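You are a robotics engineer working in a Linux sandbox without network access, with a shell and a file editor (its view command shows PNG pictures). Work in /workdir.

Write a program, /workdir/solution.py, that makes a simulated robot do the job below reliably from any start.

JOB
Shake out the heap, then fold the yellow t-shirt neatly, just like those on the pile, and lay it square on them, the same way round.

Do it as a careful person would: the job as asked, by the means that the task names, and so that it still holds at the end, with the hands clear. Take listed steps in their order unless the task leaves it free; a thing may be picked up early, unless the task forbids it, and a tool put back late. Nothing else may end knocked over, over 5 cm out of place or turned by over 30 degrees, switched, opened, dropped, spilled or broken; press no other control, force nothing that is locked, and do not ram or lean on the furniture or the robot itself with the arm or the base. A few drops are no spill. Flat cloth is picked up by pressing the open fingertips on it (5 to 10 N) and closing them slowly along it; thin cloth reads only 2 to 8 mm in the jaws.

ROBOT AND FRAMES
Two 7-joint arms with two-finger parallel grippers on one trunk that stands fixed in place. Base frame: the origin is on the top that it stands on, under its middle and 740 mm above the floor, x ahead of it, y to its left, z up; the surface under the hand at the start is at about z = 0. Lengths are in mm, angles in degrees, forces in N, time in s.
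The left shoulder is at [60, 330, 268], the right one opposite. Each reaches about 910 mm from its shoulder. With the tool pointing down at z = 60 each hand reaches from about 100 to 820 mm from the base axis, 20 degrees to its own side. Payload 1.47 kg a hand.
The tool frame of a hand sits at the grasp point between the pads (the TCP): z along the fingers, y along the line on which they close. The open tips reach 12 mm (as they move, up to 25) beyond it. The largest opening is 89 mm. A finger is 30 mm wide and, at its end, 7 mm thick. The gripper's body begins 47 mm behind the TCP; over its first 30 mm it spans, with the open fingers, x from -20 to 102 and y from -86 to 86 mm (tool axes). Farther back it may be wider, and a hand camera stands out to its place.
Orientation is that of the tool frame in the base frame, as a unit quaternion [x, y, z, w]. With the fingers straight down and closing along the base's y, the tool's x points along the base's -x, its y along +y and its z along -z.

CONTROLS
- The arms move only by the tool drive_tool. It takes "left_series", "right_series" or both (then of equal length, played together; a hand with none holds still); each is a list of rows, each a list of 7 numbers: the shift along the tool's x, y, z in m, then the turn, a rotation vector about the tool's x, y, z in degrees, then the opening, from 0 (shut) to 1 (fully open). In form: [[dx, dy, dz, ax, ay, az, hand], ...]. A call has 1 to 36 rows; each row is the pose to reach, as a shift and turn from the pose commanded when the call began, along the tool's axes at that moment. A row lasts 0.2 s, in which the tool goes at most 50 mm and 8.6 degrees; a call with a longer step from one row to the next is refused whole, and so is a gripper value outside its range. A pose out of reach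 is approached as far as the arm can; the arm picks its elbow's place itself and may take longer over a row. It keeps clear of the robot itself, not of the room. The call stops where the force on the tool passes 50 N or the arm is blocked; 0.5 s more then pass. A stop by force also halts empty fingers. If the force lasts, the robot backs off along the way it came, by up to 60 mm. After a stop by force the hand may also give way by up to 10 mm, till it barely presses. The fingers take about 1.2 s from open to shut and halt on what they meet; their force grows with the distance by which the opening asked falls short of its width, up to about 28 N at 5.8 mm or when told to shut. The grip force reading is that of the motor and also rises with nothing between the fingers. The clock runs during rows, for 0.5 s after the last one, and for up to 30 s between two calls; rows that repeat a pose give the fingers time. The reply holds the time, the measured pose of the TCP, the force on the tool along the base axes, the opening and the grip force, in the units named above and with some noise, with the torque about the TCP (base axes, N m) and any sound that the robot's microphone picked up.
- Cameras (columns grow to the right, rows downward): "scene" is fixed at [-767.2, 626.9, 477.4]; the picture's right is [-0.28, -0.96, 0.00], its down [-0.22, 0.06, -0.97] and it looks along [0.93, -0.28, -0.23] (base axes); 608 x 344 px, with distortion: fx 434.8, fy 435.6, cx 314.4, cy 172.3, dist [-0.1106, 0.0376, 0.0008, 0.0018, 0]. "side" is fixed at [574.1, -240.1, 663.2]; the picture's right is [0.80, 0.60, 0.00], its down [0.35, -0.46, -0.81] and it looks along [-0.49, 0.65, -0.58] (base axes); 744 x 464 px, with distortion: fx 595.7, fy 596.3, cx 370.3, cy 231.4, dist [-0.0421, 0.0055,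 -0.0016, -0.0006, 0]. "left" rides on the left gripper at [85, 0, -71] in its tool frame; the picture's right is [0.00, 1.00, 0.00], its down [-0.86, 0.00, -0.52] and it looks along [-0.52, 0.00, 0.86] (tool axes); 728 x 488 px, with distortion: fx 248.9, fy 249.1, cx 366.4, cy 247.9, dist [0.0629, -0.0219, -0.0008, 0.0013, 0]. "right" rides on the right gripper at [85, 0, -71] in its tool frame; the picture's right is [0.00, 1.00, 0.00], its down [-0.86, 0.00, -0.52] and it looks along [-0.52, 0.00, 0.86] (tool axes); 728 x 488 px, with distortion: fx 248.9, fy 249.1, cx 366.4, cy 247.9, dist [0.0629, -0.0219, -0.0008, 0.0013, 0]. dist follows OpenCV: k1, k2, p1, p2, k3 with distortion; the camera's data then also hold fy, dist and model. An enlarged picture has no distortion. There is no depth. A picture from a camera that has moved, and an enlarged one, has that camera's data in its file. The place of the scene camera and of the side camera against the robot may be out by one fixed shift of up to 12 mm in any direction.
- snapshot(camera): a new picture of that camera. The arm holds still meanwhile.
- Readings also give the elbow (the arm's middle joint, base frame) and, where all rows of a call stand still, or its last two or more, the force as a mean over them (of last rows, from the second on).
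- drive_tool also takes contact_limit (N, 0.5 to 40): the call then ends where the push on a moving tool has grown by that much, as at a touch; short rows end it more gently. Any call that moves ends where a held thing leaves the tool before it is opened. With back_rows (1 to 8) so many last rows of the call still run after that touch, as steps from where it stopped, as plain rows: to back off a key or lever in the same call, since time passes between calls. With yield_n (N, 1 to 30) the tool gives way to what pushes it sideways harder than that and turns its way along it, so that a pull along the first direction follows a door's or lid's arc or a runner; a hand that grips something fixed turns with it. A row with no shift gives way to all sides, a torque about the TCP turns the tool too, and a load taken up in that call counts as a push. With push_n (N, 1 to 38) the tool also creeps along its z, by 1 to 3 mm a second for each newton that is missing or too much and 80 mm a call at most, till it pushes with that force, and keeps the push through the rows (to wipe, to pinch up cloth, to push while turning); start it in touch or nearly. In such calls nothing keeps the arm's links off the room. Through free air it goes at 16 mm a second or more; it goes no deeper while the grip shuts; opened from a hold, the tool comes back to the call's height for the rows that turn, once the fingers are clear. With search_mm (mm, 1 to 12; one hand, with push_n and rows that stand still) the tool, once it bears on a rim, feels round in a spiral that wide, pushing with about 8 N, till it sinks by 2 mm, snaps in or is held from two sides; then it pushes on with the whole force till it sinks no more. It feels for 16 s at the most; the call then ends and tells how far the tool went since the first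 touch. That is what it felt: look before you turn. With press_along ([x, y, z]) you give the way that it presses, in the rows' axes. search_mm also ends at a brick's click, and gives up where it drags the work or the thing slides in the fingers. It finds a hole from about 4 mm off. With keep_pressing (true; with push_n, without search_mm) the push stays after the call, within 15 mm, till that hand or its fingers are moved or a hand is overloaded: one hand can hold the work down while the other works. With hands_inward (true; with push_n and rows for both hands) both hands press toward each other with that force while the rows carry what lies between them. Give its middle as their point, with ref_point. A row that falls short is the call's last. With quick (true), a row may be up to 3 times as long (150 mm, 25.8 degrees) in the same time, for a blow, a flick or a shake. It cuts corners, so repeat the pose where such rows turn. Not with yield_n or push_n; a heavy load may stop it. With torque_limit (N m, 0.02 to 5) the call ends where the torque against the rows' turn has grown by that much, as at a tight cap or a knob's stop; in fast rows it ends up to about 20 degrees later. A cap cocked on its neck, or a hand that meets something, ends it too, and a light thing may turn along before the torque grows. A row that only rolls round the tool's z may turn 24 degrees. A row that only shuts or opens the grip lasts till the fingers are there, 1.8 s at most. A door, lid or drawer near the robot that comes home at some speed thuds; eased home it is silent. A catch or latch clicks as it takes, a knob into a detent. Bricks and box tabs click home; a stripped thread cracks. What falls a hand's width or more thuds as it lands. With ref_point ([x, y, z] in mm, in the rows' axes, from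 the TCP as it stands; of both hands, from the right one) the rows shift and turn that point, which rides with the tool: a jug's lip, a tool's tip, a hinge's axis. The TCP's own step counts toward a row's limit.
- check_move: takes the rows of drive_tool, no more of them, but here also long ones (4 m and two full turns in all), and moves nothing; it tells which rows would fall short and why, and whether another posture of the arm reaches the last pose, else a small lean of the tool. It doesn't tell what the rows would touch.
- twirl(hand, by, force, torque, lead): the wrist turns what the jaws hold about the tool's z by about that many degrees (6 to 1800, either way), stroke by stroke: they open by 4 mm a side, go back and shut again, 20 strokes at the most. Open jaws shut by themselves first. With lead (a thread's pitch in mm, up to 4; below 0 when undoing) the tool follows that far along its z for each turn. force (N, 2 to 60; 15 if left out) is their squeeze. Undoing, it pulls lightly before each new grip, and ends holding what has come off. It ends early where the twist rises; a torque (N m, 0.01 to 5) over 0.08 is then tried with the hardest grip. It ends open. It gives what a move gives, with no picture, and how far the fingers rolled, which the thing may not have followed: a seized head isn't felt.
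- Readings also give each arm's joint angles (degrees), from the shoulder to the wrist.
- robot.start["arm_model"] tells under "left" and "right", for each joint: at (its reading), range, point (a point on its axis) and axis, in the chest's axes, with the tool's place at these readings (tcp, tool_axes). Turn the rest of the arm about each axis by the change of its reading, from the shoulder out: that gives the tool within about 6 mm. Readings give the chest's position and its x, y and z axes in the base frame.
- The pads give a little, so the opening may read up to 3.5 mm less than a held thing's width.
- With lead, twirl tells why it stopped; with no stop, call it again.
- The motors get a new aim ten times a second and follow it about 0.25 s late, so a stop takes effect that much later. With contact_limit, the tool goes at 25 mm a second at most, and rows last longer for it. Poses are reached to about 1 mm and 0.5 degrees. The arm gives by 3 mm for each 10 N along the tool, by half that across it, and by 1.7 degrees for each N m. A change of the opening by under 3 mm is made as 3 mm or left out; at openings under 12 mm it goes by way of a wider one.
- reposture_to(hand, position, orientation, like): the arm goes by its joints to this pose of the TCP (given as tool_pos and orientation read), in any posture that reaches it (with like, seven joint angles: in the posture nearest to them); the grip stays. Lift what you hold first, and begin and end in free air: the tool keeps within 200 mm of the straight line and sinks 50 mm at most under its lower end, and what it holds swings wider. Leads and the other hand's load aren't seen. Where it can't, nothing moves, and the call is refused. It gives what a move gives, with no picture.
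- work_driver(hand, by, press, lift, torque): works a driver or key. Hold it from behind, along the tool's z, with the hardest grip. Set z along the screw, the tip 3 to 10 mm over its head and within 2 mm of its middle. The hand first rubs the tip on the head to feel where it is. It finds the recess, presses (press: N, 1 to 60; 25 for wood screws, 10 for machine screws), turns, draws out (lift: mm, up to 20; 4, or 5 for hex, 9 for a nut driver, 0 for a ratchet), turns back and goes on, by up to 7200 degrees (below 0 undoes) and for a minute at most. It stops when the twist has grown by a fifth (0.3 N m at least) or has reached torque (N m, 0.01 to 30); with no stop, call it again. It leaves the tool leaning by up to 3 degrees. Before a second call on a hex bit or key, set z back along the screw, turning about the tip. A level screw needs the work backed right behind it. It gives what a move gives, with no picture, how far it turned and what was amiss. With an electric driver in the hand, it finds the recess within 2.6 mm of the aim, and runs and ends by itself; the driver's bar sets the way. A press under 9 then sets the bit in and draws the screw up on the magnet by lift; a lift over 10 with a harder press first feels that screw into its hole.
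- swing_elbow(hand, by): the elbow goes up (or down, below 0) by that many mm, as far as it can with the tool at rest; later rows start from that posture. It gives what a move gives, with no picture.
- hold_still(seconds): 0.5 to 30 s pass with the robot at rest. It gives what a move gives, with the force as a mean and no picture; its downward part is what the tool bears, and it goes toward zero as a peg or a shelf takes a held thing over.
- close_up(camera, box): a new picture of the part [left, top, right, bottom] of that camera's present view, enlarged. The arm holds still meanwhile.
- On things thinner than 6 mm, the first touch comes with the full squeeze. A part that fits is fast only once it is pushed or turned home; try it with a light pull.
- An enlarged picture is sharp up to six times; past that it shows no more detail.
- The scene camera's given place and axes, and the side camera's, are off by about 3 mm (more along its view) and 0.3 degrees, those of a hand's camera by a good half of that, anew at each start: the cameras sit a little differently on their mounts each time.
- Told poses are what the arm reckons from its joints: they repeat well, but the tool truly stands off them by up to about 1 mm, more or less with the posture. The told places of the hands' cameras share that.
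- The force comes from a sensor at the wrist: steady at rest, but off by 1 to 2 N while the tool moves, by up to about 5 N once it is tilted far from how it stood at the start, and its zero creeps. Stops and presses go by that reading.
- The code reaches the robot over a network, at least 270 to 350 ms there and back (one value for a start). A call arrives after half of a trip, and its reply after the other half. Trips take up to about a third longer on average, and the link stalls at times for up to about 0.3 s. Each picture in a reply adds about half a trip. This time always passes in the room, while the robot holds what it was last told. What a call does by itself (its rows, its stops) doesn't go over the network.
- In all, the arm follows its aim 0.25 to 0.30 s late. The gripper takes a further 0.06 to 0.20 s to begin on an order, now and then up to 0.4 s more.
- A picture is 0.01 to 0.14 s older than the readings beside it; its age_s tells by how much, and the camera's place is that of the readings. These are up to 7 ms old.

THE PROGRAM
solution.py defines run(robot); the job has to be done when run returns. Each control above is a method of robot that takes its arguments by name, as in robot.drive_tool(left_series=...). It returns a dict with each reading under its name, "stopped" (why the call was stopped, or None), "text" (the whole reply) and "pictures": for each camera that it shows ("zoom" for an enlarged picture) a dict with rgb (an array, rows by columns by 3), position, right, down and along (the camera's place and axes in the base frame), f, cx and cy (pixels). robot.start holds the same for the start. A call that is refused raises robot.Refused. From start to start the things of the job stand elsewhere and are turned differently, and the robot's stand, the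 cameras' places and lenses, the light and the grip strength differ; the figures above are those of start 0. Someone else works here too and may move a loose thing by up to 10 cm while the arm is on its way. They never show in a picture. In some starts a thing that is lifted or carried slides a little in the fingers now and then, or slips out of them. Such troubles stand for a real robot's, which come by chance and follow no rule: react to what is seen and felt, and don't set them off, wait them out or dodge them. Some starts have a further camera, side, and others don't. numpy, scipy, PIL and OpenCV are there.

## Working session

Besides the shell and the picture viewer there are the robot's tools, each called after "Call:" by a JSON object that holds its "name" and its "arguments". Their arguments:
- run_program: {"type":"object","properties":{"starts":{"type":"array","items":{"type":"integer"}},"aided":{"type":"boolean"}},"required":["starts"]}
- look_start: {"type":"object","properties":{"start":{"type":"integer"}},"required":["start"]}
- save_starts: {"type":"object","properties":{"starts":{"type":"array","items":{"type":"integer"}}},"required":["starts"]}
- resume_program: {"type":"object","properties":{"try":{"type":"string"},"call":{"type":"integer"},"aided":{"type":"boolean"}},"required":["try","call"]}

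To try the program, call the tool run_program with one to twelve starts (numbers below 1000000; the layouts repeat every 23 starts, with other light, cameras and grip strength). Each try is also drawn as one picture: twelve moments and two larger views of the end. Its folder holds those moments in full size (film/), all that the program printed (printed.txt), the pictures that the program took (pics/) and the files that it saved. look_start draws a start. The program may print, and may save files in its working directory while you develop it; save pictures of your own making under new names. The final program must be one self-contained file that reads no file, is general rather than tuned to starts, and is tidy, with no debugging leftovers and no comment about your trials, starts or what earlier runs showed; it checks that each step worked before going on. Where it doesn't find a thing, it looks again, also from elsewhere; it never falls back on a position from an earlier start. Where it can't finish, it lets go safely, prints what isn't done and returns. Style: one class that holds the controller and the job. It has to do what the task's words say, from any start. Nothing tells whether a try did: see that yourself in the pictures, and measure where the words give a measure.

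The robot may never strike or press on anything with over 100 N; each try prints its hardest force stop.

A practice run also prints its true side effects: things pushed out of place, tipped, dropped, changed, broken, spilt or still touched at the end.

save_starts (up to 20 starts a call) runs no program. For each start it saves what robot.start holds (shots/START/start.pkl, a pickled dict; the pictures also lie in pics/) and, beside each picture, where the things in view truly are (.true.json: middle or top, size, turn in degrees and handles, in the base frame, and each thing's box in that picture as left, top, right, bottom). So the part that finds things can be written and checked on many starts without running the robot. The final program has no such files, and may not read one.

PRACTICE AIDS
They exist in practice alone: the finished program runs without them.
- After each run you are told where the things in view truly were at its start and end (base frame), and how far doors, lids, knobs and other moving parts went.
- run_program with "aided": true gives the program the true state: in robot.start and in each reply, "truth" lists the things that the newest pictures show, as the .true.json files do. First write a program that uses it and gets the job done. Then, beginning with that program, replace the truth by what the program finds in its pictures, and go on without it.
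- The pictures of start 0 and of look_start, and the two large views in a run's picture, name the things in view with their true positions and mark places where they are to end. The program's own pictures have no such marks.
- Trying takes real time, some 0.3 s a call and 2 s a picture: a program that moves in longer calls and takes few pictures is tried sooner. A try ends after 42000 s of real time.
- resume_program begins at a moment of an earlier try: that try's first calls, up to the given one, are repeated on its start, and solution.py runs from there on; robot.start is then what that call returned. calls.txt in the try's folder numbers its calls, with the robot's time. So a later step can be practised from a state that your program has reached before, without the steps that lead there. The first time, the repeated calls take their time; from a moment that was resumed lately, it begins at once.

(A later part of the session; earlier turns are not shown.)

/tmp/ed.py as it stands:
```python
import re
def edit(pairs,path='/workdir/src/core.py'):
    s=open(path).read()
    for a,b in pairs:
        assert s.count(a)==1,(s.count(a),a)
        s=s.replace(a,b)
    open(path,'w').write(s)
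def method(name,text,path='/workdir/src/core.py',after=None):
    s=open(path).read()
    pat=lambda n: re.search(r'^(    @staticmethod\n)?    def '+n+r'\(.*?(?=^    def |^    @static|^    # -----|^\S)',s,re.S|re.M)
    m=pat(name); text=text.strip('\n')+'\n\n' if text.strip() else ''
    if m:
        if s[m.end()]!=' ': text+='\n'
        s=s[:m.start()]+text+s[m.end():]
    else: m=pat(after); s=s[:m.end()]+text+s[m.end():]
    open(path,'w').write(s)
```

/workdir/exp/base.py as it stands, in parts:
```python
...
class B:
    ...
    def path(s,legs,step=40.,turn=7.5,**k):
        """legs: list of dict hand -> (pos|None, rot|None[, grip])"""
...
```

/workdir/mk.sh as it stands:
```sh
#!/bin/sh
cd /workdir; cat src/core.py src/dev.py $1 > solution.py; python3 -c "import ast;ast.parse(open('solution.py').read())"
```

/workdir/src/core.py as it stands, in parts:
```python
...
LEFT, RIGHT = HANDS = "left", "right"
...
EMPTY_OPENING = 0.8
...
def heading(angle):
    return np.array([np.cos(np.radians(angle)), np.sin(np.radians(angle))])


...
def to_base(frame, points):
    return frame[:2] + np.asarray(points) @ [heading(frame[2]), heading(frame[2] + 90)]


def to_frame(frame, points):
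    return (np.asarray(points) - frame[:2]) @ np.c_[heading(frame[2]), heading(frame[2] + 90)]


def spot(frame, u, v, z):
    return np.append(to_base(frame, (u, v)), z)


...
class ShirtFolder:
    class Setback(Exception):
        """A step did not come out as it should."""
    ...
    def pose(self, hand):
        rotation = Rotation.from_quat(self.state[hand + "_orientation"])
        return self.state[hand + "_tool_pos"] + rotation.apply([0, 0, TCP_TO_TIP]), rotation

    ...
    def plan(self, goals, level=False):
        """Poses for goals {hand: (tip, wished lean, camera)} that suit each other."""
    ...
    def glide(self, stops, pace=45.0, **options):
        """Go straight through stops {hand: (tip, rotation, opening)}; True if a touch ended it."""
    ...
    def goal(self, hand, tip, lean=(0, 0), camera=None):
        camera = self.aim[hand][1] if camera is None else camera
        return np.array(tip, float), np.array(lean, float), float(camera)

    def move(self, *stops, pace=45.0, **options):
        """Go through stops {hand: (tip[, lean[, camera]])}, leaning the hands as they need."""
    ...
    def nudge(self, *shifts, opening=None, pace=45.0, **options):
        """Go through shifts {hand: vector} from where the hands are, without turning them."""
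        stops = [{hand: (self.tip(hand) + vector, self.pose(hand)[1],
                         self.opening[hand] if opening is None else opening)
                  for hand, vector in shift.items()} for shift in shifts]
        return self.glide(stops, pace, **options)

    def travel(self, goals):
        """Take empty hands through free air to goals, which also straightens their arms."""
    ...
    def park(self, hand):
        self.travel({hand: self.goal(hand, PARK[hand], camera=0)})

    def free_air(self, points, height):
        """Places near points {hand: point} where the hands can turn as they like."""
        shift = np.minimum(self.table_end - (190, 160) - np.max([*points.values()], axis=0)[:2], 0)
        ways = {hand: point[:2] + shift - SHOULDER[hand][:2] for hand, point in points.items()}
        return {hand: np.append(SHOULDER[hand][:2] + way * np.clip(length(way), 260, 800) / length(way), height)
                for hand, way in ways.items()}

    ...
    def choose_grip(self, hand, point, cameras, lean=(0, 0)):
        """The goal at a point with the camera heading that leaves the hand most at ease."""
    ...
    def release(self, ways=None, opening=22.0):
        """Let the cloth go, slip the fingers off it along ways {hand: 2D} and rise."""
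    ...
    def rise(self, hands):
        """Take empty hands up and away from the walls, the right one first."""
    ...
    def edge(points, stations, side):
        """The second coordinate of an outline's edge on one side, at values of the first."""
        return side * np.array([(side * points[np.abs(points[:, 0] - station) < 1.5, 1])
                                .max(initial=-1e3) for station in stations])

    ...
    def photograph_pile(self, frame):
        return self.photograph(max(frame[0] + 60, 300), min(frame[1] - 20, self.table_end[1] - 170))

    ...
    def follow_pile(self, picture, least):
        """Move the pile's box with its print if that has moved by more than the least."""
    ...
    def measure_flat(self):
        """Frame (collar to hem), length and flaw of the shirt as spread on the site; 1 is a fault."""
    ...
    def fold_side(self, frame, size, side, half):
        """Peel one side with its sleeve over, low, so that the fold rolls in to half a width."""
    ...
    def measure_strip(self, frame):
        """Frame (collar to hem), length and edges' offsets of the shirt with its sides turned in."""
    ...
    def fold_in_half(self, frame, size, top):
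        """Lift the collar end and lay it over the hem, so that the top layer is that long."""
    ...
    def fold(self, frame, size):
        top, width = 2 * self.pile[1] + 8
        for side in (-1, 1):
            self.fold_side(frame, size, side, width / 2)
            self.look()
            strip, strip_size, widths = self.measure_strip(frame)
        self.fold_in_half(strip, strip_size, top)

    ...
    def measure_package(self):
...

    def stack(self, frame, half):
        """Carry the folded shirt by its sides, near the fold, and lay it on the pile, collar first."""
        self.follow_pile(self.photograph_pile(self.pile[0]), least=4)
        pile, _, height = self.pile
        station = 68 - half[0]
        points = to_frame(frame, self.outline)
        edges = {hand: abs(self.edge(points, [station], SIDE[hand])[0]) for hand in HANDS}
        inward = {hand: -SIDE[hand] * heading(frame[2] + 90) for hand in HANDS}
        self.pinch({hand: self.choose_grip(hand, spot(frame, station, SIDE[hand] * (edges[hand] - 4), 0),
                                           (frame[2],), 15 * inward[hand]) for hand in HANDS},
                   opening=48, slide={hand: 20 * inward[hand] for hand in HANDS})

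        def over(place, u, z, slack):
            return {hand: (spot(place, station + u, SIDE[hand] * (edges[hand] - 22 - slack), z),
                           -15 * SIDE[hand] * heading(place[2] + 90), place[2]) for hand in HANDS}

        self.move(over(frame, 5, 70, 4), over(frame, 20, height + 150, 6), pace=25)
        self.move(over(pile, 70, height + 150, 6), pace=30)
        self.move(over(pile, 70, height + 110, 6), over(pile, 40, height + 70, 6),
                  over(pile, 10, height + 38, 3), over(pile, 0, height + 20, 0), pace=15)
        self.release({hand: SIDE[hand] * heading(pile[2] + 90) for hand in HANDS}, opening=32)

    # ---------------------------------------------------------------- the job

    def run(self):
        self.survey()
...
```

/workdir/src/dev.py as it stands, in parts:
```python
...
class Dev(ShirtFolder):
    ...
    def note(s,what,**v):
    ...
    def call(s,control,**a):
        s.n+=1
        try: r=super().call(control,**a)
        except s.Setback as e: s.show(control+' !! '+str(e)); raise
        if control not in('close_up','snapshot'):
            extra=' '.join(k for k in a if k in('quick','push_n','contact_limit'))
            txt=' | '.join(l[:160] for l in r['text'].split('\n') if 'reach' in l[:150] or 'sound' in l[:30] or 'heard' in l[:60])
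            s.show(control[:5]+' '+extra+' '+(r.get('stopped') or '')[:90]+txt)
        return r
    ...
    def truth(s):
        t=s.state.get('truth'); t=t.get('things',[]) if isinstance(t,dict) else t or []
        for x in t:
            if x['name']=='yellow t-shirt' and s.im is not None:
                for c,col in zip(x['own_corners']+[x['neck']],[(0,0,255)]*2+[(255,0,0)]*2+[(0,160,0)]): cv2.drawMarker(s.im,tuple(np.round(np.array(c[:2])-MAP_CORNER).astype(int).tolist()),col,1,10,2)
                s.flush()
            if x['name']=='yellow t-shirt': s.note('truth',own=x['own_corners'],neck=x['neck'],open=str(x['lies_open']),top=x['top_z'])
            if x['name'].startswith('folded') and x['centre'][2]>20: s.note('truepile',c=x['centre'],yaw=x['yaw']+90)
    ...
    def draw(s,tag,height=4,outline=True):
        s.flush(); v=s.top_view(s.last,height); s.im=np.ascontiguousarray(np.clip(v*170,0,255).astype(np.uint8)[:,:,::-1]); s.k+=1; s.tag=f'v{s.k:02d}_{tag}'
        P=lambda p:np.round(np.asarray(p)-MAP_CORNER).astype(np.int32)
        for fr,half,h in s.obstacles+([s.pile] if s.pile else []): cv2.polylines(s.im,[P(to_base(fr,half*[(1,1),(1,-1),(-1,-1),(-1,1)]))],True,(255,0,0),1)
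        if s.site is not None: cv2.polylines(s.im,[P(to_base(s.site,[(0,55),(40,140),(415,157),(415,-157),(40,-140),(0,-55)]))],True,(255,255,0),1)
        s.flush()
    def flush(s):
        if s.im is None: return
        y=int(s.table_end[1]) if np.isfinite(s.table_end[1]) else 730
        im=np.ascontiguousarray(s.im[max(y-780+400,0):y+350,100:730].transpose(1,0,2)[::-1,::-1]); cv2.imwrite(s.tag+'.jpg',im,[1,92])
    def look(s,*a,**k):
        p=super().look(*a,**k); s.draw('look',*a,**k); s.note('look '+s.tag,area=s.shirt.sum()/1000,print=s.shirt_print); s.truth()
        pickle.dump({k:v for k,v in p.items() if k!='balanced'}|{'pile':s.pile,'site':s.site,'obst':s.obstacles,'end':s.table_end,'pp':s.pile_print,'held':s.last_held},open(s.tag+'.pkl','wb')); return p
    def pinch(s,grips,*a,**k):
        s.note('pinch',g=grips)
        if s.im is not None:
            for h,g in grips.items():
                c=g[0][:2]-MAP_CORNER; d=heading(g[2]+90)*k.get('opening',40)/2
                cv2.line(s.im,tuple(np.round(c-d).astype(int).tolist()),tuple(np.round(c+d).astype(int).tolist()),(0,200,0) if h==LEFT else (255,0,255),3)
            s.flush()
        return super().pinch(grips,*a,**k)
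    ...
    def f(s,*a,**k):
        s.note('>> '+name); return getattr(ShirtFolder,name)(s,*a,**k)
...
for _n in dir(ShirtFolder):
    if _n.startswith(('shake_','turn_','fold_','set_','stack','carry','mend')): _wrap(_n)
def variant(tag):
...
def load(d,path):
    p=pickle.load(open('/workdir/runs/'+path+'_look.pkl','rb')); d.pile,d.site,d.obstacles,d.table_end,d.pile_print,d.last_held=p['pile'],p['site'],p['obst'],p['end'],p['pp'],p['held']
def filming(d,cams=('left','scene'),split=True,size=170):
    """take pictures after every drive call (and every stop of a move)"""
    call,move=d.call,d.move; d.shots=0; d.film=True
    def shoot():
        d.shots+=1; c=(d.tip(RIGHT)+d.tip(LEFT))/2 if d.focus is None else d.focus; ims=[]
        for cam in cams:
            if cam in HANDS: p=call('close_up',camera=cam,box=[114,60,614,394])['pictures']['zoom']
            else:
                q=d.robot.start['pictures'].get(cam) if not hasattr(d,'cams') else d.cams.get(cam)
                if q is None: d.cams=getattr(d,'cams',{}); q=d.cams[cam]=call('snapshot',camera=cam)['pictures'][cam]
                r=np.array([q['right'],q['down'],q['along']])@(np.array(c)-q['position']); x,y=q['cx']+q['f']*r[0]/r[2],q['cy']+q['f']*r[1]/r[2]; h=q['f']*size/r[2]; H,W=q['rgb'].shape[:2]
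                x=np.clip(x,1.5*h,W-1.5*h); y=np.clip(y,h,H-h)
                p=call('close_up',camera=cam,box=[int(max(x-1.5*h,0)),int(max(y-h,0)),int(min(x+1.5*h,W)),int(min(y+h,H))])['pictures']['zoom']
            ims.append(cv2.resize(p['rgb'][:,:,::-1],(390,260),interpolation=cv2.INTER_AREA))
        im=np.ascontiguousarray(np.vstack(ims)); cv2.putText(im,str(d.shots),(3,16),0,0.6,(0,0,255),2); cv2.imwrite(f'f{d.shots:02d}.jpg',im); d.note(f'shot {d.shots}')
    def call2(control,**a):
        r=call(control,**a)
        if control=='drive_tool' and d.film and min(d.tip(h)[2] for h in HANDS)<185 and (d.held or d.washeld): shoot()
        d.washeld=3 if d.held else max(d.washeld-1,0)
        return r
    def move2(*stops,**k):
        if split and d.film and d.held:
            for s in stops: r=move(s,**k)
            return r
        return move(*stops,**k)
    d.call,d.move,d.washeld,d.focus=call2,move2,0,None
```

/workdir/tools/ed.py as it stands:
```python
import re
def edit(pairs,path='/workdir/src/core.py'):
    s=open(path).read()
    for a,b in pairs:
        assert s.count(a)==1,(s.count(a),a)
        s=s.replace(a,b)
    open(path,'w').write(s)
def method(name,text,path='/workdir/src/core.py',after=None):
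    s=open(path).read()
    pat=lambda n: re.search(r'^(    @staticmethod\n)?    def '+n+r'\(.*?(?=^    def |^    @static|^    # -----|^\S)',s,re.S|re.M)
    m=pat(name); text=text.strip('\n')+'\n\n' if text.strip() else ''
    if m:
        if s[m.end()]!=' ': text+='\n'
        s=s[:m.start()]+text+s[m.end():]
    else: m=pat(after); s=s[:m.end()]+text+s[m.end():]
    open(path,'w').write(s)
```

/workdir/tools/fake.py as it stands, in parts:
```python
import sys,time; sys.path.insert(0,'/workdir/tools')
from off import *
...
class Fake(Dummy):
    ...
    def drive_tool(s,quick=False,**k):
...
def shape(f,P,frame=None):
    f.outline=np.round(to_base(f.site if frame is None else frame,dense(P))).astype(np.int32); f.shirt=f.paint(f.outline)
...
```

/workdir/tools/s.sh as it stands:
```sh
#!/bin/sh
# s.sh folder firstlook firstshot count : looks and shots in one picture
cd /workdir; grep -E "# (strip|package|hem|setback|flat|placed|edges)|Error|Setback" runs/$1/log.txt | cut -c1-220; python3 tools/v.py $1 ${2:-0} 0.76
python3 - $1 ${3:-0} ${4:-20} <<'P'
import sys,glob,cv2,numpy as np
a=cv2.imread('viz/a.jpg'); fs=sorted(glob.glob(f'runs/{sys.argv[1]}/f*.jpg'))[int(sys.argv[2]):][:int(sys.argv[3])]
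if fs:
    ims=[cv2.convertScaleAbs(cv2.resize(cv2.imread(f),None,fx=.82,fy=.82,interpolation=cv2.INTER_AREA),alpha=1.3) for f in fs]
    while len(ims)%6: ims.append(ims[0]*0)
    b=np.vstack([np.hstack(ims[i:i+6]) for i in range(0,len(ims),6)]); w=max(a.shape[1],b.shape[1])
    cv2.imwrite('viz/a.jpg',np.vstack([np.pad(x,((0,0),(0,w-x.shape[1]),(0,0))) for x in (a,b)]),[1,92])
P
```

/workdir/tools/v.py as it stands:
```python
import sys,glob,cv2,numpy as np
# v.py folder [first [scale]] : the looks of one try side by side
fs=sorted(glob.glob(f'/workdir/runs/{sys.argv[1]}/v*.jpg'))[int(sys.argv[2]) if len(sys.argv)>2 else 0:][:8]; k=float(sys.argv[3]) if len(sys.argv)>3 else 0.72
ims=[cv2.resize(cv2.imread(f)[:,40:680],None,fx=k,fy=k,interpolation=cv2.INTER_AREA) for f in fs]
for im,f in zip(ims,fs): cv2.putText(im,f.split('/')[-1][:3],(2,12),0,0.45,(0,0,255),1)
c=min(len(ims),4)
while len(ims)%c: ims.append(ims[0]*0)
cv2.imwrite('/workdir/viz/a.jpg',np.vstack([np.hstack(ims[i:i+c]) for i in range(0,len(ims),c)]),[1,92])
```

View /workdir/viz/a.jpg

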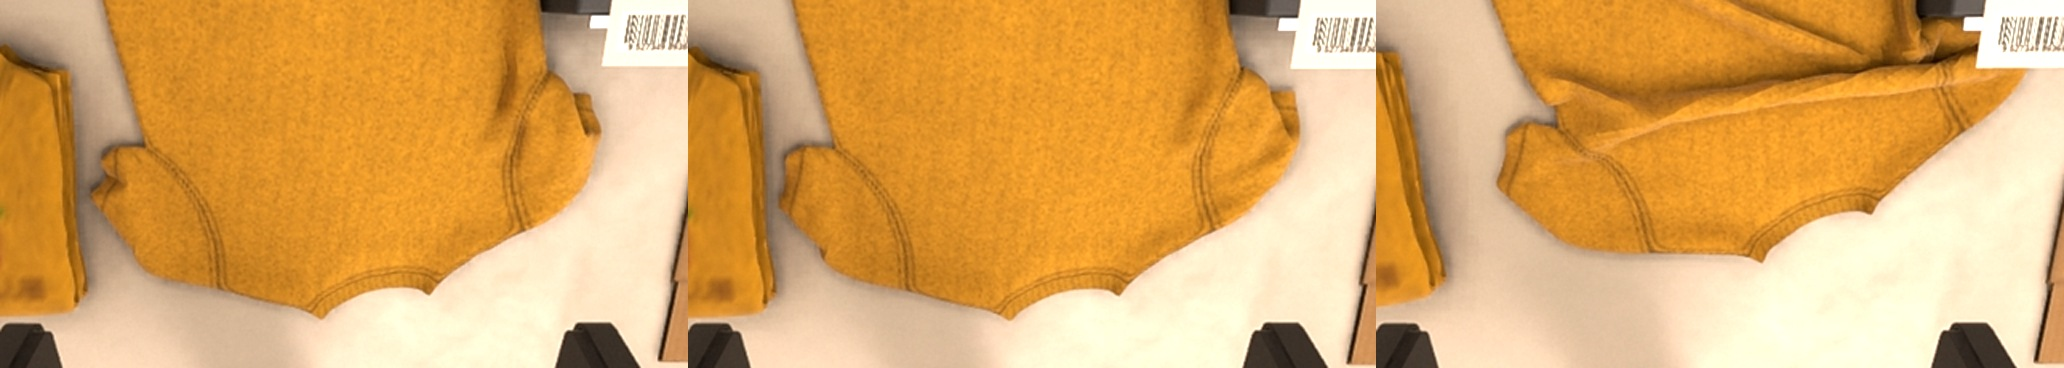

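```bash
cd /workdir && python3 - <<'P'
import sys; sys.path.insert(0,'tools')
from ed import *
method('spread_sleeves','')
method('resting','''    def resting(self, goals, opening):
        """A stop at goals for which the lowest corner of the open fingertips is at their height."""
        self.opening.update({hand: opening for hand in goals})
        return {hand: (tip + (0, 0, np.abs(rotation.as_matrix()[2, :2]) @ (12, opening / 2 + 5)),
                       rotation, opening)
                for hand, (tip, rotation) in self.plan(goals, level=True).items()}

    @staticmethod
    def raised(stop, height):
        return {hand: (tip + (0, 0, height), *rest) for hand, (tip, *rest) in stop.items()}

    def approach(self, goals, opening):
        """Bring empty hands to a place above their goals."""
        starts = self.free_air({hand: goal[0] for hand, goal in goals.items()}, 190)
        self.travel({hand: (starts[hand], *goal[1:]) for hand, goal in goals.items()})
        self.opening.update({hand: opening for hand in goals})
        self.move({hand: (goal[0] + (0, 0, 95), *goal[1:]) for hand, goal in goals.items()})
''',after='choose_grip')
method('pinch','''    def pinch(self, grips, opening=40.0, slide=None, feel=False):
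        """Press the open fingertips on the cloth at grips {hand: goal} and close them on it."""
        hands = [hand for hand in HANDS if hand in grips]
        self.missed += [grips[hand][0][:2] for hand in hands]
        self.approach({hand: grips[hand] for hand in hands}, opening)
        for _ in range(3):
            stop = self.raised(self.resting({hand: grips[hand] for hand in hands}, opening), 7)
            self.glide([stop], pace=30, **({"contact_limit": 5} if feel else {}))
            shut = [{}, {}]
            for hand in hands:
                closing = heading(grips[hand][2] + 90)
                shift = closing * (closing @ slide[hand] if slide else 0)
                shut[0][hand] = *self.pose(hand), opening
                shut[1][hand] = self.tip(hand) + np.append(shift, 0), self.pose(hand)[1], 0
            self.glide(shut, push_n=8)
            self.held.update(hand for hand in hands if self.width(hand) >= EMPTY_OPENING)
            hands = [hand for hand in hands if hand not in self.held]
            if not hands:
                self.missed.clear()
                return
            opening += 10
            self.nudge({hand: (0, 0, 20) for hand in hands})
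            self.nudge({hand: (0, 0, 0) for hand in hands}, opening=opening)
        raise self.Setback("the fingers closed on nothing")

    def pat(self, frame, points, height=0.0):
        """Press lumps flat with the left fingertips at points (u, v), as deep as felt at the first."""
        goals = [{LEFT: self.goal(LEFT, spot(frame, u, v, height), camera=frame[2])} for u, v in points]
        self.approach(goals[0], 30)
        stops = [self.resting(goal, 30) for goal in goals]
        self.glide([self.raised(stops[0], 30)])
        self.glide(stops[:1], contact_limit=7)
        self.nudge({LEFT: (0, 0, 0)}, {LEFT: (0, 0, 0)}, push_n=7)
        floor = self.tip(LEFT)[2] - stops[0][LEFT][0][2]
        self.note("floor", z=floor)
        self.glide([self.raised(stop, floor + up) for stop in stops for up in (36, 0, 0, 36, 36)][3:])
        self.rise([LEFT])
''')
method('fold','''    def fold(self, frame, size):
        top, width = 2 * self.pile[1] + 8
        for side in (-1, 1):
            self.fold_side(frame, size, side, width / 2)
            self.look()
            strip, strip_size, widths = self.measure_strip(frame)
        self.pat(strip, [(u, 45 * side) for side in (-1, 1) for u in (150, 120, 90, 180)[::-side]]
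                 + [(strip_size - 30, 55 * side) for side in (1, -1)])
        self.look()
        strip, strip_size, widths = self.measure_strip(frame)
        self.fold_in_half(strip, strip_size, top)
''')
P
cat >> src/dev.py <<'E'
def side_view(d,c,name,size=170):
    d.park(RIGHT); d.shots=getattr(d,'shots',0)+1
    d.cams=getattr(d,'cams',{}); q=d.cams.get('scene')
    if q is None: q=d.cams['scene']=d.call('snapshot',camera='scene')['pictures']['scene']
    r=np.array([q['right'],q['down'],q['along']])@(np.array(c)-q['position']); x,y=q['cx']+q['f']*r[0]/r[2],q['cy']+q['f']*r[1]/r[2]; h=q['f']*size/r[2]/1.5; H,W=q['rgb'].shape[:2]
    x=np.clip(x,1.5*h,W-1.5*h); y=np.clip(y,h,H-h)
    p=d.call('close_up',camera='scene',box=[int(max(x-1.5*h,0)),int(max(y-h,0)),int(min(x+1.5*h,W)),int(min(y+h,H))])['pictures']['zoom']
    im=np.ascontiguousarray(cv2.resize(p['rgb'][:,:,::-1],(390,260),interpolation=cv2.INTER_AREA)); cv2.putText(im,name,(3,16),0,0.6,(0,0,255),2); cv2.imwrite(f'f{d.shots:02d}.jpg',im)
E
cat > src/t2.py <<'E'
def script(d):
    load(d,'029_start6/v09'); look=d.look
    def look2(*a,**k):
        p=look(*a,**k); side_view(d,[380,290,10],d.tag,200); return p
    d.look(); d.look=look2; fr,size,flaw=d.measure_flat()
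    d.fold(fr,size); fr,half,mark=d.measure_package()
    d.pat(fr,[(20-half[0],v) for v in (0,55,-55)]+[(half[0]-40,v) for v in (-62,62)])
    fr,half,mark=d.measure_package()
    d.stack(fr,half); d.photograph_pile(d.pile[0]); d.draw('end',62,False); d.truth(); side_view(d,[*d.pile[0][:2],40],'pile')
    d.pat(d.pile[0],[(u,v) for v in (-55,55) for u in (-40,0,40)],d.pile[2])
    d.photograph_pile(d.pile[0]); d.draw('end',62,False); d.truth(); side_view(d,[*d.pile[0][:2],40],'pile')
E
python3 - <<'P'
import sys; sys.path.insert(0,'/workdir/tools')
from ed import *
edit([("    if _n.startswith(('shake_',","    if _n.startswith(('pat','shake_',"),
("""        y=int(s.table_end[1]) if np.isfinite(s.table_end[1]) else 730
        im=np.ascontiguousarray(s.im[max(y-780+400,0):y+350,100:730]""","""        y=int(s.table_end[1]) if np.isfinite(s.table_end[1]) else 730
        if 'end' in s.tag: y+=70
        im=np.ascontiguousarray(s.im[max(y-780+400,0):y+350,100:730]""")],'/workdir/src/dev.py')
P
./mk.sh src/t2.py; cat tools/fake.py
```

```text
import sys,time; sys.path.insert(0,'/workdir/tools')
from off import *
from layouts import things
class Fake(Dummy):
    def __init__(s,n):
        super().__init__(n); s.st={k:v for k,v in s.start.items() if k!='pictures'}; s.time=0
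    def reposture_to(s,hand,position,orientation,like):
        s.st=dict(s.st); s.st[hand+'_tool_pos']=position; s.st[hand+'_orientation']=orientation; s.st['stopped']=None; s.hook('repo',like); return s.st
    def drive_tool(s,quick=False,**k):
        s.st=dict(s.st); s.st['stopped']=None
        st0=dict(s.st); n=len(k.get('left_series',k.get('right_series'))); assert n<=36
        for i in range(n):
            for h in HANDS:
                if h+'_series' not in k: continue
                row=np.array(k[h+'_series'][i]); prev=np.array(k[h+'_series'][i-1]) if i else np.zeros(7); m=3 if quick else 1
                assert length(row[:3]-prev[:3])<=0.05*m and np.degrees((Rotation.from_rotvec(prev[3:6],degrees=True).inv()*Rotation.from_rotvec(row[3:6],degrees=True)).magnitude())<=8.6*m
                r=Rotation.from_quat(st0[h+'_orientation'])
                s.st[h+'_tool_pos']=(st0[h+'_tool_pos']+r.apply(row[:3]*1000)).tolist(); s.st[h+'_orientation']=(r*Rotation.from_rotvec(row[3:6],degrees=True)).as_quat().tolist(); s.st[h+'_gripper_width']=max(4,row[6]*89)
            s.time+=0.2; s.hook('push' if 'push_n' in k else 'row',None)
        s.time+=0.9
        return s.st
FLAT=[(0,52),(14,0),(0,-52),(35,-135),(70,-185),(160,-178),(150,-146),(415,-157),(415,157),(150,146),(160,178),(70,185),(35,135)]
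def dense(P):
    P=np.array(P,float); return np.concatenate([np.linspace(a,b,int(length(a-b))+2) for a,b in zip(P,np.roll(P,-1,0))])
def setup(n):
    r=Fake(n); f=ShirtFolder(r); t=things(n); p=t['folded yellow t-shirt top']; fy=t['label feeder']['centre'][1]
    f.table_end=np.array([719,fy+645.]); f.pile=(np.array([*p['centre'][:2],p['yaw']+90]),np.array([108,90.]),36); f.pile_print=f.pile[0]
    f.obstacles=[(np.array([526,fy-20,0.]),np.array([60,80.]),78),(np.array([498,fy-20,0.]),np.array([60,58.]),78),(np.array([327,fy-260,0.]),np.array([97,170.]),8)]
    f.site=f.choose_site(); f.follow_pile=lambda *a,**k:None; f.find_dragged_hem=lambda fr:250
    def photo(x,y,box=None):
        f.park(RIGHT); f.travel({LEFT:f.goal(LEFT,(x-62,y,380),(12,0),0)})
    f.photograph=photo
    return r,f,t
def shape(f,P,frame=None):
    f.outline=np.round(to_base(f.site if frame is None else frame,dense(P))).astype(np.int32); f.shirt=f.paint(f.outline)
def trial(n,only=None,verbose=False):
    r,f,t=setup(n); rec=[]
    def hook(kind,like):
        f.state=r.st; S={h:f.spheres(h,*f.pose(h)) for h in HANDS}; row={'kind':kind}
        for h in HANDS:
            c,reach=S[h]; tip,rot=f.pose(h); z=rot.apply([0,0,1]); q=f.posture(h,tip,rot)
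            own=(length(c[0,FINGERS:HAND_PARTS,None]-c[0,None,-4:])-RADII[-4:]-RADII[FINGERS:HAND_PARTS,None]).min()
            row[h]=dict(tip=tip,lean=np.degrees(np.arccos(min(1,-z[2]))),to=bearing(z),side=np.degrees(np.arcsin(abs(rot.apply([0,1,0])[2]))),room=f.room_gaps(c).min(),own=own,reach=reach[0],j6=q[5],j7=abs(q[6]))
        row['apart']=(length(S[LEFT][0][0][:,None]-S[RIGHT][0][0])-RADII-RADII[:,None]).min(); rec.append(row)
    r.hook=hook; print(n,'site',fmt(f.site),'pile',fmt(f.pile[0]))
    hem=lambda u,w:{h:to_base(f.site,(u,SIDE[h]*w)) for h in HANDS}
    c=np.array([*t['yellow t-shirt']['centre'][:2],0]); strip=[(0,52),(14,0),(0,-52),(20,-93),(415,-93),(415,93),(20,93)]
    pk=np.append(to_base(f.site,(185,0)),f.site[2])
    from types import SimpleNamespace as NS
    def pair(a,b):
        a,b=to_base(f.site,a),to_base(f.site,b); d=(a-b)/length(a-b)
        return {LEFT:NS(point=a,grip=np.append(a-20*d,0),chance=1),RIGHT:NS(point=b,grip=np.append(b+20*d,0),chance=1)}
    acts=[('heap',[(90,90),(-90,90),(-90,-90),(90,-90)],c,f.shake_heap),('tip',FLAT,None,lambda:f.shake_by_corner(pair((380,20),(0,0))[LEFT])),('diag',FLAT,None,lambda:f.shake_by_pair(pair((440,55),(-20,-60)))),
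     ('slv',FLAT,None,lambda:f.shake_by_pair(pair((10,170),(300,-20)))),('hemL',FLAT,None,lambda:f.shake_by_hem(pair((320,160),(10,160)))),('hemR',FLAT,None,lambda:f.shake_by_hem(pair((320,-160),(10,-160)))),('hemN',FLAT,None,lambda:f.shake_by_hem(pair((0,157),(0,-157)))),('hem',FLAT,None,lambda:f.shake_by_hem(pair((415,157),(415,-157)))),('turn',FLAT,None,lambda:f.turn_over(f.site,415)),
     ('right',FLAT,None,lambda:f.fold_side(f.site,415,-1,94)),('left',FLAT,None,lambda:f.fold_side(f.site,415,1,94)),('half',strip,None,lambda:f.fold_in_half(f.site,415,224)),
     ('stack',[(112,94),(112,-94),(-112,-94),(-112,94)],pk,lambda:f.stack(pk,None))]
    for name,P,fr,act in acts:
        if only and name not in only: continue
        f.photograph(485,f.site[1]+40); rec.clear(); shape(f,P,fr); t0=time.time(); T=r.time; err=''
        try: act()
        except f.Setback as e: err='!!'+str(e); f.held.clear()
        if not rec: print(name,err); continue
        push=[x for x in rec if x['kind']=='push']
        print(f' {name:5} {r.time-T:2.0f}s cpu{time.time()-t0:.1f} apart{min(x["apart"] for x in rec):4.0f} '+' | '.join(f"room{min(x[h]['room'] for x in rec):4.0f} own{min(x[h]['own'] for x in rec):4.0f} reach{min(x[h]['reach'] for x in rec):4.0f}-{max(x[h]['reach'] for x in rec):3.0f} lean{max(x[h]['lean'] for x in rec):3.0f} j6{min(x[h]['j6'] for x in rec):4.0f} j7{max(x[h]['j7'] for x in rec):4.0f} p{push[0][h]['lean'] if push else -1:3.0f}/{push[0][h]['side'] if push else -1:2.0f}" for h in HANDS),err)
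        if verbose:
            for x in rec: print('    ',x['kind'],round(x['apart']),*(f"{fmt(x[h]['tip'])} {x[h]['lean']:.0f}>{x[h]['to']:.0f} room{x[h]['room']:.0f} own{x[h]['own']:.0f} re{x[h]['reach']:.0f} j6 {x[h]['j6']:.0f}" for h in HANDS))
if __name__=='__main__':
    ns=[int(a) for a in sys.argv[1].split(',')]
    for n in ns:
        if len(sys.argv)>2 and sys.argv[2]=='site': r,f,t=setup(n); print(n,fmt(f.site),fmt(f.pile[0]),end=' ; ')
        else: trial(n,sys.argv[2].split(',') if len(sys.argv)>2 and sys.argv[2]!='all' else None,len(sys.argv)>3)
```

Call:
{"name": "resume_program", "arguments": {"try": "029_start6", "call": 116, "aided": true}}

```text
start 6: the program ran to its end; ended at 513 s after 103 calls; force stops 0; side effects: none; picture: runs/038_start6/film.png
truly, at the start (base frame, mm): yellow t-shirt middle [263.0, 307.0, 28.0], its own corners (two of the hem, then the upper outer ends) [[198.0, 317.0, 2.0], [237.0, 234.0, 2.0], [271.0, 211.0, 1.0], [209.0, 383.0, 1.0]], the middle of its top edge [365.0, 298.0, 2.0], 20% lying open; address label middle [495.0, 90.0, 75.0], turned -90.0 degrees; folded yellow t-shirt middle [338.0, 601.0, 31.0], turned -90.0 degrees; label feeder middle [521.0, 90.0, 38.0], turned -90.0 degrees; folded yellow t-shirt middle [343.0, 600.0, 10.0], turned -90.0 degrees; brown carton left top flap middle [382.0, -75.0, 8.0], turned to 0.0 degrees (shut 90.0, open 0.0); brown carton left wall middle [295.0, -75.0, 8.0], turned to 2.0 degrees (shut 90.0, open 0.0); brown carton front top flap middle [386.0, -105.0, 2.0], turned to 0.0 degrees (shut 90.0, open 0.0); brown carton middle [295.0, -105.0, 2.0], turned -90.0 degrees; brown carton left bottom flap middle [208.0, -75.0, 8.0],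 turned to 0.0 degrees (shut 90.0, open 0.0); brown carton front bottom flap middle [204.0, -105.0, 2.0], turned to 0.0 degrees (shut 90.0, open 0.0)
truly, at the end (base frame, mm): yellow t-shirt middle [325.0, 608.0, 53.0], its own corners (two of the hem, then the upper outer ends) [[410.0, 664.0, 47.0], [396.0, 560.0, 50.0], [355.0, 588.0, 50.0], [356.0, 675.0, 51.0]], the middle of its top edge [428.0, 617.0, 43.0], 30% lying open; brown carton back top flap middle [386.0, -265.0, 11.0], turned to 0.0 degrees (shut 90.0, open 0.0); brown carton back wall middle [295.0, -265.0, 11.0], turned to 178.0 degrees (shut 90.0, open 0.0); brown carton back bottom flap middle [204.0, -265.0, 11.0], turned to 0.0 degrees (shut 90.0, open 0.0); folded yellow t-shirt middle [338.0, 601.0, 31.0], turned -90.0 degrees; brown carton front top flap middle [386.0, -105.0, 2.0], turned to 0.0 degrees (shut 90.0, open 0.0); brown carton middle [295.0, -105.0, 2.0], turned -90.0 degrees; brown carton left top flap middle [382.0, -75.0, 8.0], turned to 0.0 degrees (shut 90.0, open 0.0); brown carton left wall middle [295.0, -75.0, 8.0], turned to 2.0 degrees (shut 90.0, open 0.0); folded yellow t-shirt middle [343.0, 600.0, 10.0], turned -90.0 degrees; brown carton front bottom flap middle [204.0, -105.0, 2.0], turned to 0.0 degrees (shut 90.0, open 0.0); brown carton left bottom flap middle [208.0, -75.0, 8.0], turned to 0.0 degrees (shut 90.0, open 0.0)
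truly, parts that move: brown carton left top flap turns from 90 (shut) to 0 (open) degrees: 0 at the start, 0 to 0 on the way, 0 at the end; brown carton left wall turns from 90 (shut) to 0 (open) degrees: 2 at the start, 2 to 2 on the way, 2 at the end; brown carton front top flap turns from 90 (shut) to 0 (open) degrees: 0 at the start, 0 to 0 on the way, 0 at the end; brown carton left bottom flap turns from 90 (shut) to 0 (open) degrees: 0 at the start, 0 to 0 on the way, 0 at the end; brown carton front bottom flap turns from 90 (shut) to 0 (open) degrees: 0 at the start, 0 to 0 on the way, 0 at the end; brown carton back top flap turns from 90 (shut) to 0 (open) degrees: 0 at the start, 0 to 0 on the way, 0 at the end; brown carton back wall turns from 90 (shut) to 0 (open) degrees: 178 at the start, 178 to 178 on the way, 178 at the end; brown carton back bottom flap turns from 90 (shut) to 0 (open) degrees: 0 at the start, 0 to 0 on the way, 0 at the end
```

```bash
cd /workdir; tools/s.sh 038_start6 1 0 24; grep -E "truth|floor|>>|push_n|!!" runs/038_start6/log.txt | sed -E 's/ \[[-0-9,]+\] \[[-0-9,]+\]//' | cut -c1-150
```

```text
[1 297s r1] # flat frame=[224,267,11] length=418.7 size=0.1 hem=0.0 sides=0.1 neck=0.3 collar=0.1 skew=0.4 slope=0.6 sleeves=-0.2
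[17 329s r134] # strip low=-2.3 high=435.4 left=[146,193,204,212,158,158,158,159,158,159,158,157] right=[-93,-94,-94,-94,-96,-96,-97,-96,-92,-87,-83,-86]
[32 361s r260] # strip low=2.2 high=435.4 left=[87,90,99,94,92,92,93,94,95,95,94,93] right=[-93,-93,-94,-94,-95,-96,-96,-95,-92,-87,-83,-86]
[44 391s r407] # strip low=3.0 high=436.2 left=[89,92,98,95,95,94,95,96,97,97,97,96] right=[-95,-95,-96,-96,-95,-96,-96,-95,-92,-89,-85,-88]
[51 407s r488] # hem u=290.8
[62 429s r638] # package frame=[444,314,13] size=[229,202] mark=[440,308,9]
[73 449s r748] # package frame=[447,315,12] size=[235,200] mark=[440,311,11]
[1 297s r1] # truth own=[[610,500,3],[652,208,4],[389,118,7],[312,466,1]] neck=[236,265,2] open=0.9 top=35.0
[1 297s r1] # >> fold_side 
[6 309s r32]   l[633,219,10]t20 F1 w4.1 r[370,128,8]t21 F4 w4.8 drive push_n 
[15 329s r132] # truth own=[[611,504,3],[643,281,18],[366,249,23],[312,466,1]] neck=[237,265,2] open=0.7 top=37.0
[17 329s r134] # >> fold_side 
[22 344s r167]   l[582,471,4]t0 F2 w2.9 r[309,473,13]t41 F1 w4.1 drive push_n 
[31 361s r259] # truth own=[[636,395,18],[643,281,18],[366,250,23],[324,361,13]] neck=[238,267,2] open=0.5 top=37.0
[32 361s r260] # >> pat 
[37 372s r307]   l[384,252,7]t0 F7 w30.0 r[350,-300,300]t0 F0 w88.8 drive push_n 
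[37 372s r307] # floor z=6.8
[43 391s r406] # truth own=[[636,396,15],[647,298,20],[364,252,18],[324,362,11]] neck=[239,266,2] open=0.5 top=37.0
[44 391s r407] # >> fold_in_half 
[49 404s r443]   l[254,333,12]t28 F5 w2.9 r[289,211,7]t7 F3 w3.6 drive push_n 
[61 429s r637] # truth own=[[502,363,10],[515,286,9],[472,292,14],[449,372,9]] neck=[547,337,2] open=0.3 top=41.0
[62 429s r638] # >> pat 
[67 438s r680]   l[355,293,6]t0 F7 w30.0 r[350,-300,300]t0 F0 w88.8 drive push_n 
[67 438s r680] # floor z=5.9
[72 449s r748] # truth own=[[504,365,9],[517,284,8],[474,293,14],[451,373,9]] neck=[550,339,2] open=0.3 top=35.0
[73 449s r748] # >> stack 
[80 464s r794]   l[384,377,12]t15 F2 w4.8 r[416,232,17]t30 F2 w8.9 drive push_n 
[91 489s r1056] # truth own=[[410,663,46],[392,557,50],[359,584,57],[359,676,50]] neck=[416,615,43] open=0.3 top=90.0
[92 489s r1056] # >> pat 
[97 499s r1118]   l[298,549,53]t0 F6 w30.5 r[350,-300,300]t0 F0 w88.8 drive push_n 
[97 499s r1118] # floor z=15.5
[102 511s r1198] # truth own=[[410,664,47],[396,560,50],[355,588,50],[356,675,51]] neck=[428,617,43] open=0.3 top=74.0
```

View /workdir/viz/a.jpg

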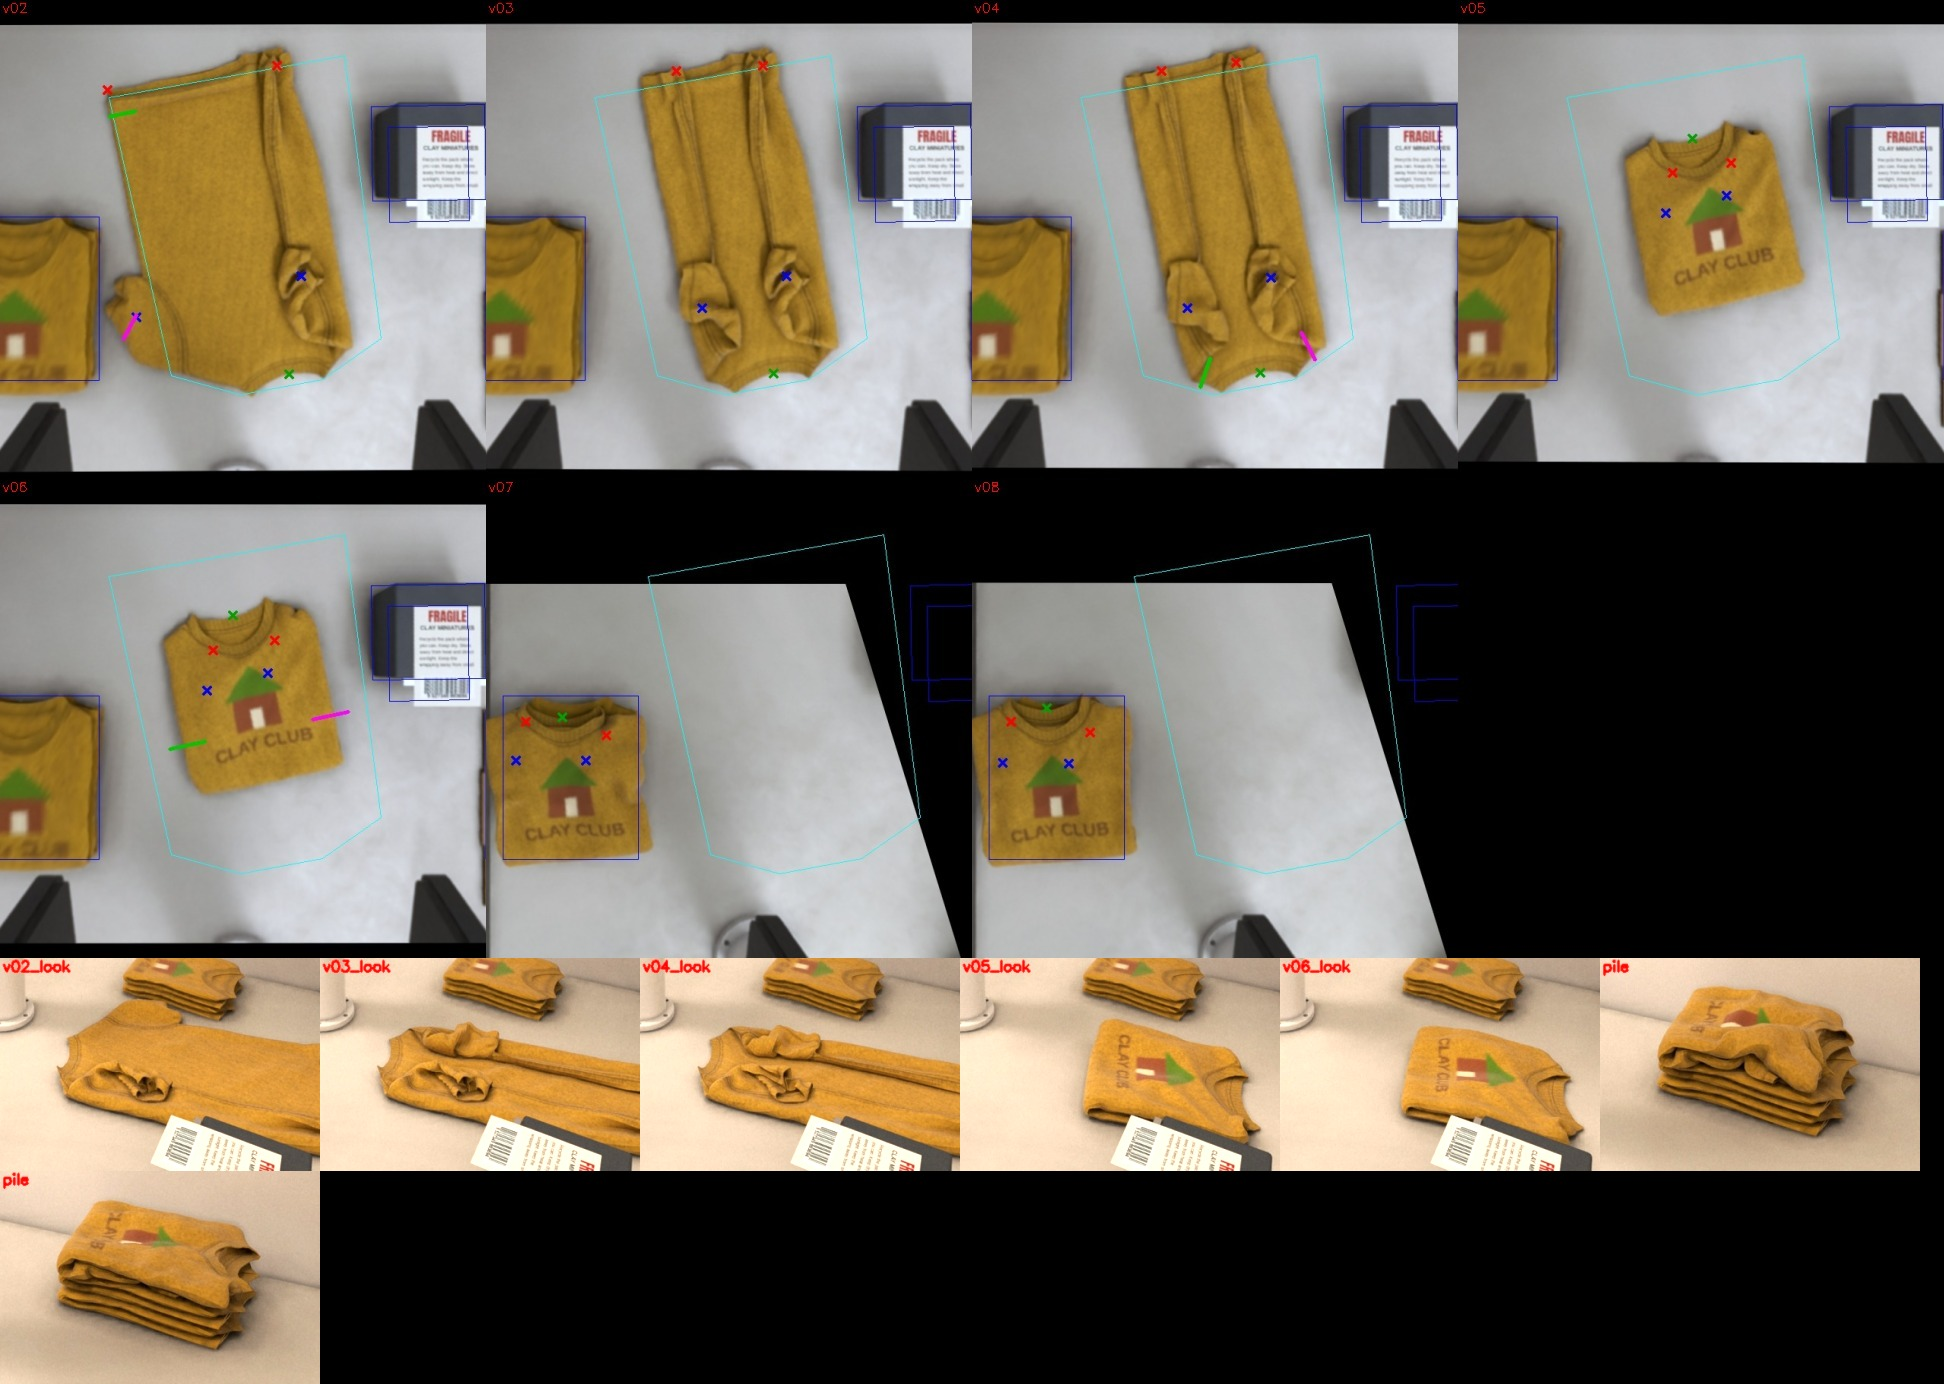

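```bash
cd /workdir && sed -n 186,194p runs/038_start6/calls.txt | cut -c1-120; python3 - <<'P'
import sys; sys.path.insert(0,'tools')
from ed import *
method('stack','''    def stack(self, frame, half):
        """Hang the folded shirt from the middle of its fold and lay it on the pile, collar first."""
        self.follow_pile(self.photograph_pile(self.pile[0]), least=4)
        pile, _, height = self.pile
        fold = self.edge(to_frame(frame, self.outline)[:, ::-1], [0], -1)[0]
        grip = self.choose_grip(LEFT, spot(frame, fold + 2, 0, 0), frame[2] + np.array([90, -90]),
                                10 * heading(frame[2]))
        self.pinch({LEFT: grip}, opening=44, slide={LEFT: 20 * heading(frame[2])})
        station = to_frame(frame, self.tip(LEFT)[:2])[0]
        hang = half[0] - station

        def over(place, u, z, lean=0):
            return {LEFT: (spot(place, u, 0, z), lean * heading(place[2]), grip[2] + place[2] - frame[2])}

        top = height + hang + 45
        self.move(over(frame, station + 20, 80), over(frame, station + 70, 165), over(frame, half[0] - 40, top),
                  pace=30)
        self.move(over(pile, half[0] + 10, top), pace=25)
        self.call("hold_still", seconds=1)
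        self.move(over(pile, half[0] + 10, height + hang + 10), pace=15)
        self.move(*(over(pile, half[0] + 5 - hang * np.cos(angle), height + 10 + (hang - 15) * np.sin(angle), lean)
                    for angle, lean in zip(np.radians([75, 55, 35, 18]), (5, 15, 25, 30))),
                  over(pile, station, height + 18, 30), pace=20)
        self.release({LEFT: -heading(pile[2])}, opening=34)
''')
P
cat > src/t2.py <<'E'
def script(d):
    load(d,'029_start6/v09'); fr,half,mark=d.measure_package()
    filming(d,cams=('scene',),size=190); d.focus=np.array([380,500,130]); d.stack(fr,half); d.film=False
    d.photograph_pile(d.pile[0]); d.draw('end',55,False); d.truth(); side_view(d,[*d.pile[0][:2],40],'pile')
    d.pat(d.pile[0],[(u,v) for v,w in ((-55,1),(0,-1),(55,1)) for u in (40,0,-45,-90)[::w]],d.pile[2])
    d.photograph_pile(d.pile[0]); d.draw('end',55,False); d.truth(); side_view(d,[*d.pile[0][:2],40],'pile')
E
sed -i 's/min(d.tip(h)\[2\] for h in HANDS)<185/min(d.tip(h)[2] for h in HANDS)<getattr(d,"zfilm",400)/' src/dev.py
./mk.sh src/t2.py; python3 - <<'P'
import re
s=open('/workdir/tools/fake.py').read()
s=s.replace("f.stack(pk,None)","f.stack(pk,np.array([112,94.]))").replace("    def drive_tool(s,","    def hold_still(s,seconds): return s.st\n    def drive_tool(s,").replace("pk=np.append(to_base(f.site,(185,0))","pk=np.append(to_base(f.site,(230,0))")
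open('/workdir/tools/fake.py','w').write(s)
P
python3 tools/fake.py 6,0,2,14,3,12 stack
```

```text
186 447.7 s drive_tool
187 449.3 s reposture_to
188 449.7 s close_up
189 450.3 s close_up
190 452.6 s reposture_to
191 452.9 s close_up
192 454.8 s reposture_to
193 457.9 s reposture_to
194 460.2 s drive_tool
6 site [220,275,10] pile [338,601,0]
 stack 22s cpu0.4 apart 338 room   3 own 121 reach 188-497 lean 30 j6  16 j7 114 p  8/ 6 | room   3 own 192 reach 371-371 lean  0 j6  83 j7   6 p  0/ 0 
0 site [220,265,10] pile [235,574,8]
 stack 23s cpu0.4 apart 263 room   3 own  83 reach 187-477 lean 35 j6  18 j7 117 p  8/ 6 | room   3 own 192 reach 371-371 lean  0 j6  83 j7   6 p  0/ 0 
2 site [230,160,12] pile [266,489,-3]
 stack 23s cpu0.4 apart 216 room   3 own  38 reach 172-493 lean 53 j6  12 j7 134 p 10/10 | room   3 own 192 reach 371-371 lean  0 j6  83 j7   6 p  0/ 0 
14 site [210,100,14] pile [251,435,-6]
 stack 25s cpu0.4 apart 211 room   3 own   2 reach 129-486 lean 67 j6  15 j7 148 p 10/10 | room   3 own 192 reach 371-371 lean  0 j6  83 j7   6 p  0/ 0 
3 site [210,50,14] pile [277,376,5]
 stack 23s cpu0.5 apart 210 room   3 own  -0 reach 185-502 lean 30 j6  18 j7 154 p 10/10 | room   3 own 192 reach 371-371 lean  0 j6  83 j7   6 p  0/ 0 
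12 site [180,20,18] pile [371,363,8]
 stack 22s cpu0.4 apart 194 room   3 own  72 reach 186-479 lean 15 j6  20 j7 165 p 10/10 | room   3 own 192 reach 371-371 lean  0 j6  83 j7   6 p  0/ 0 
```

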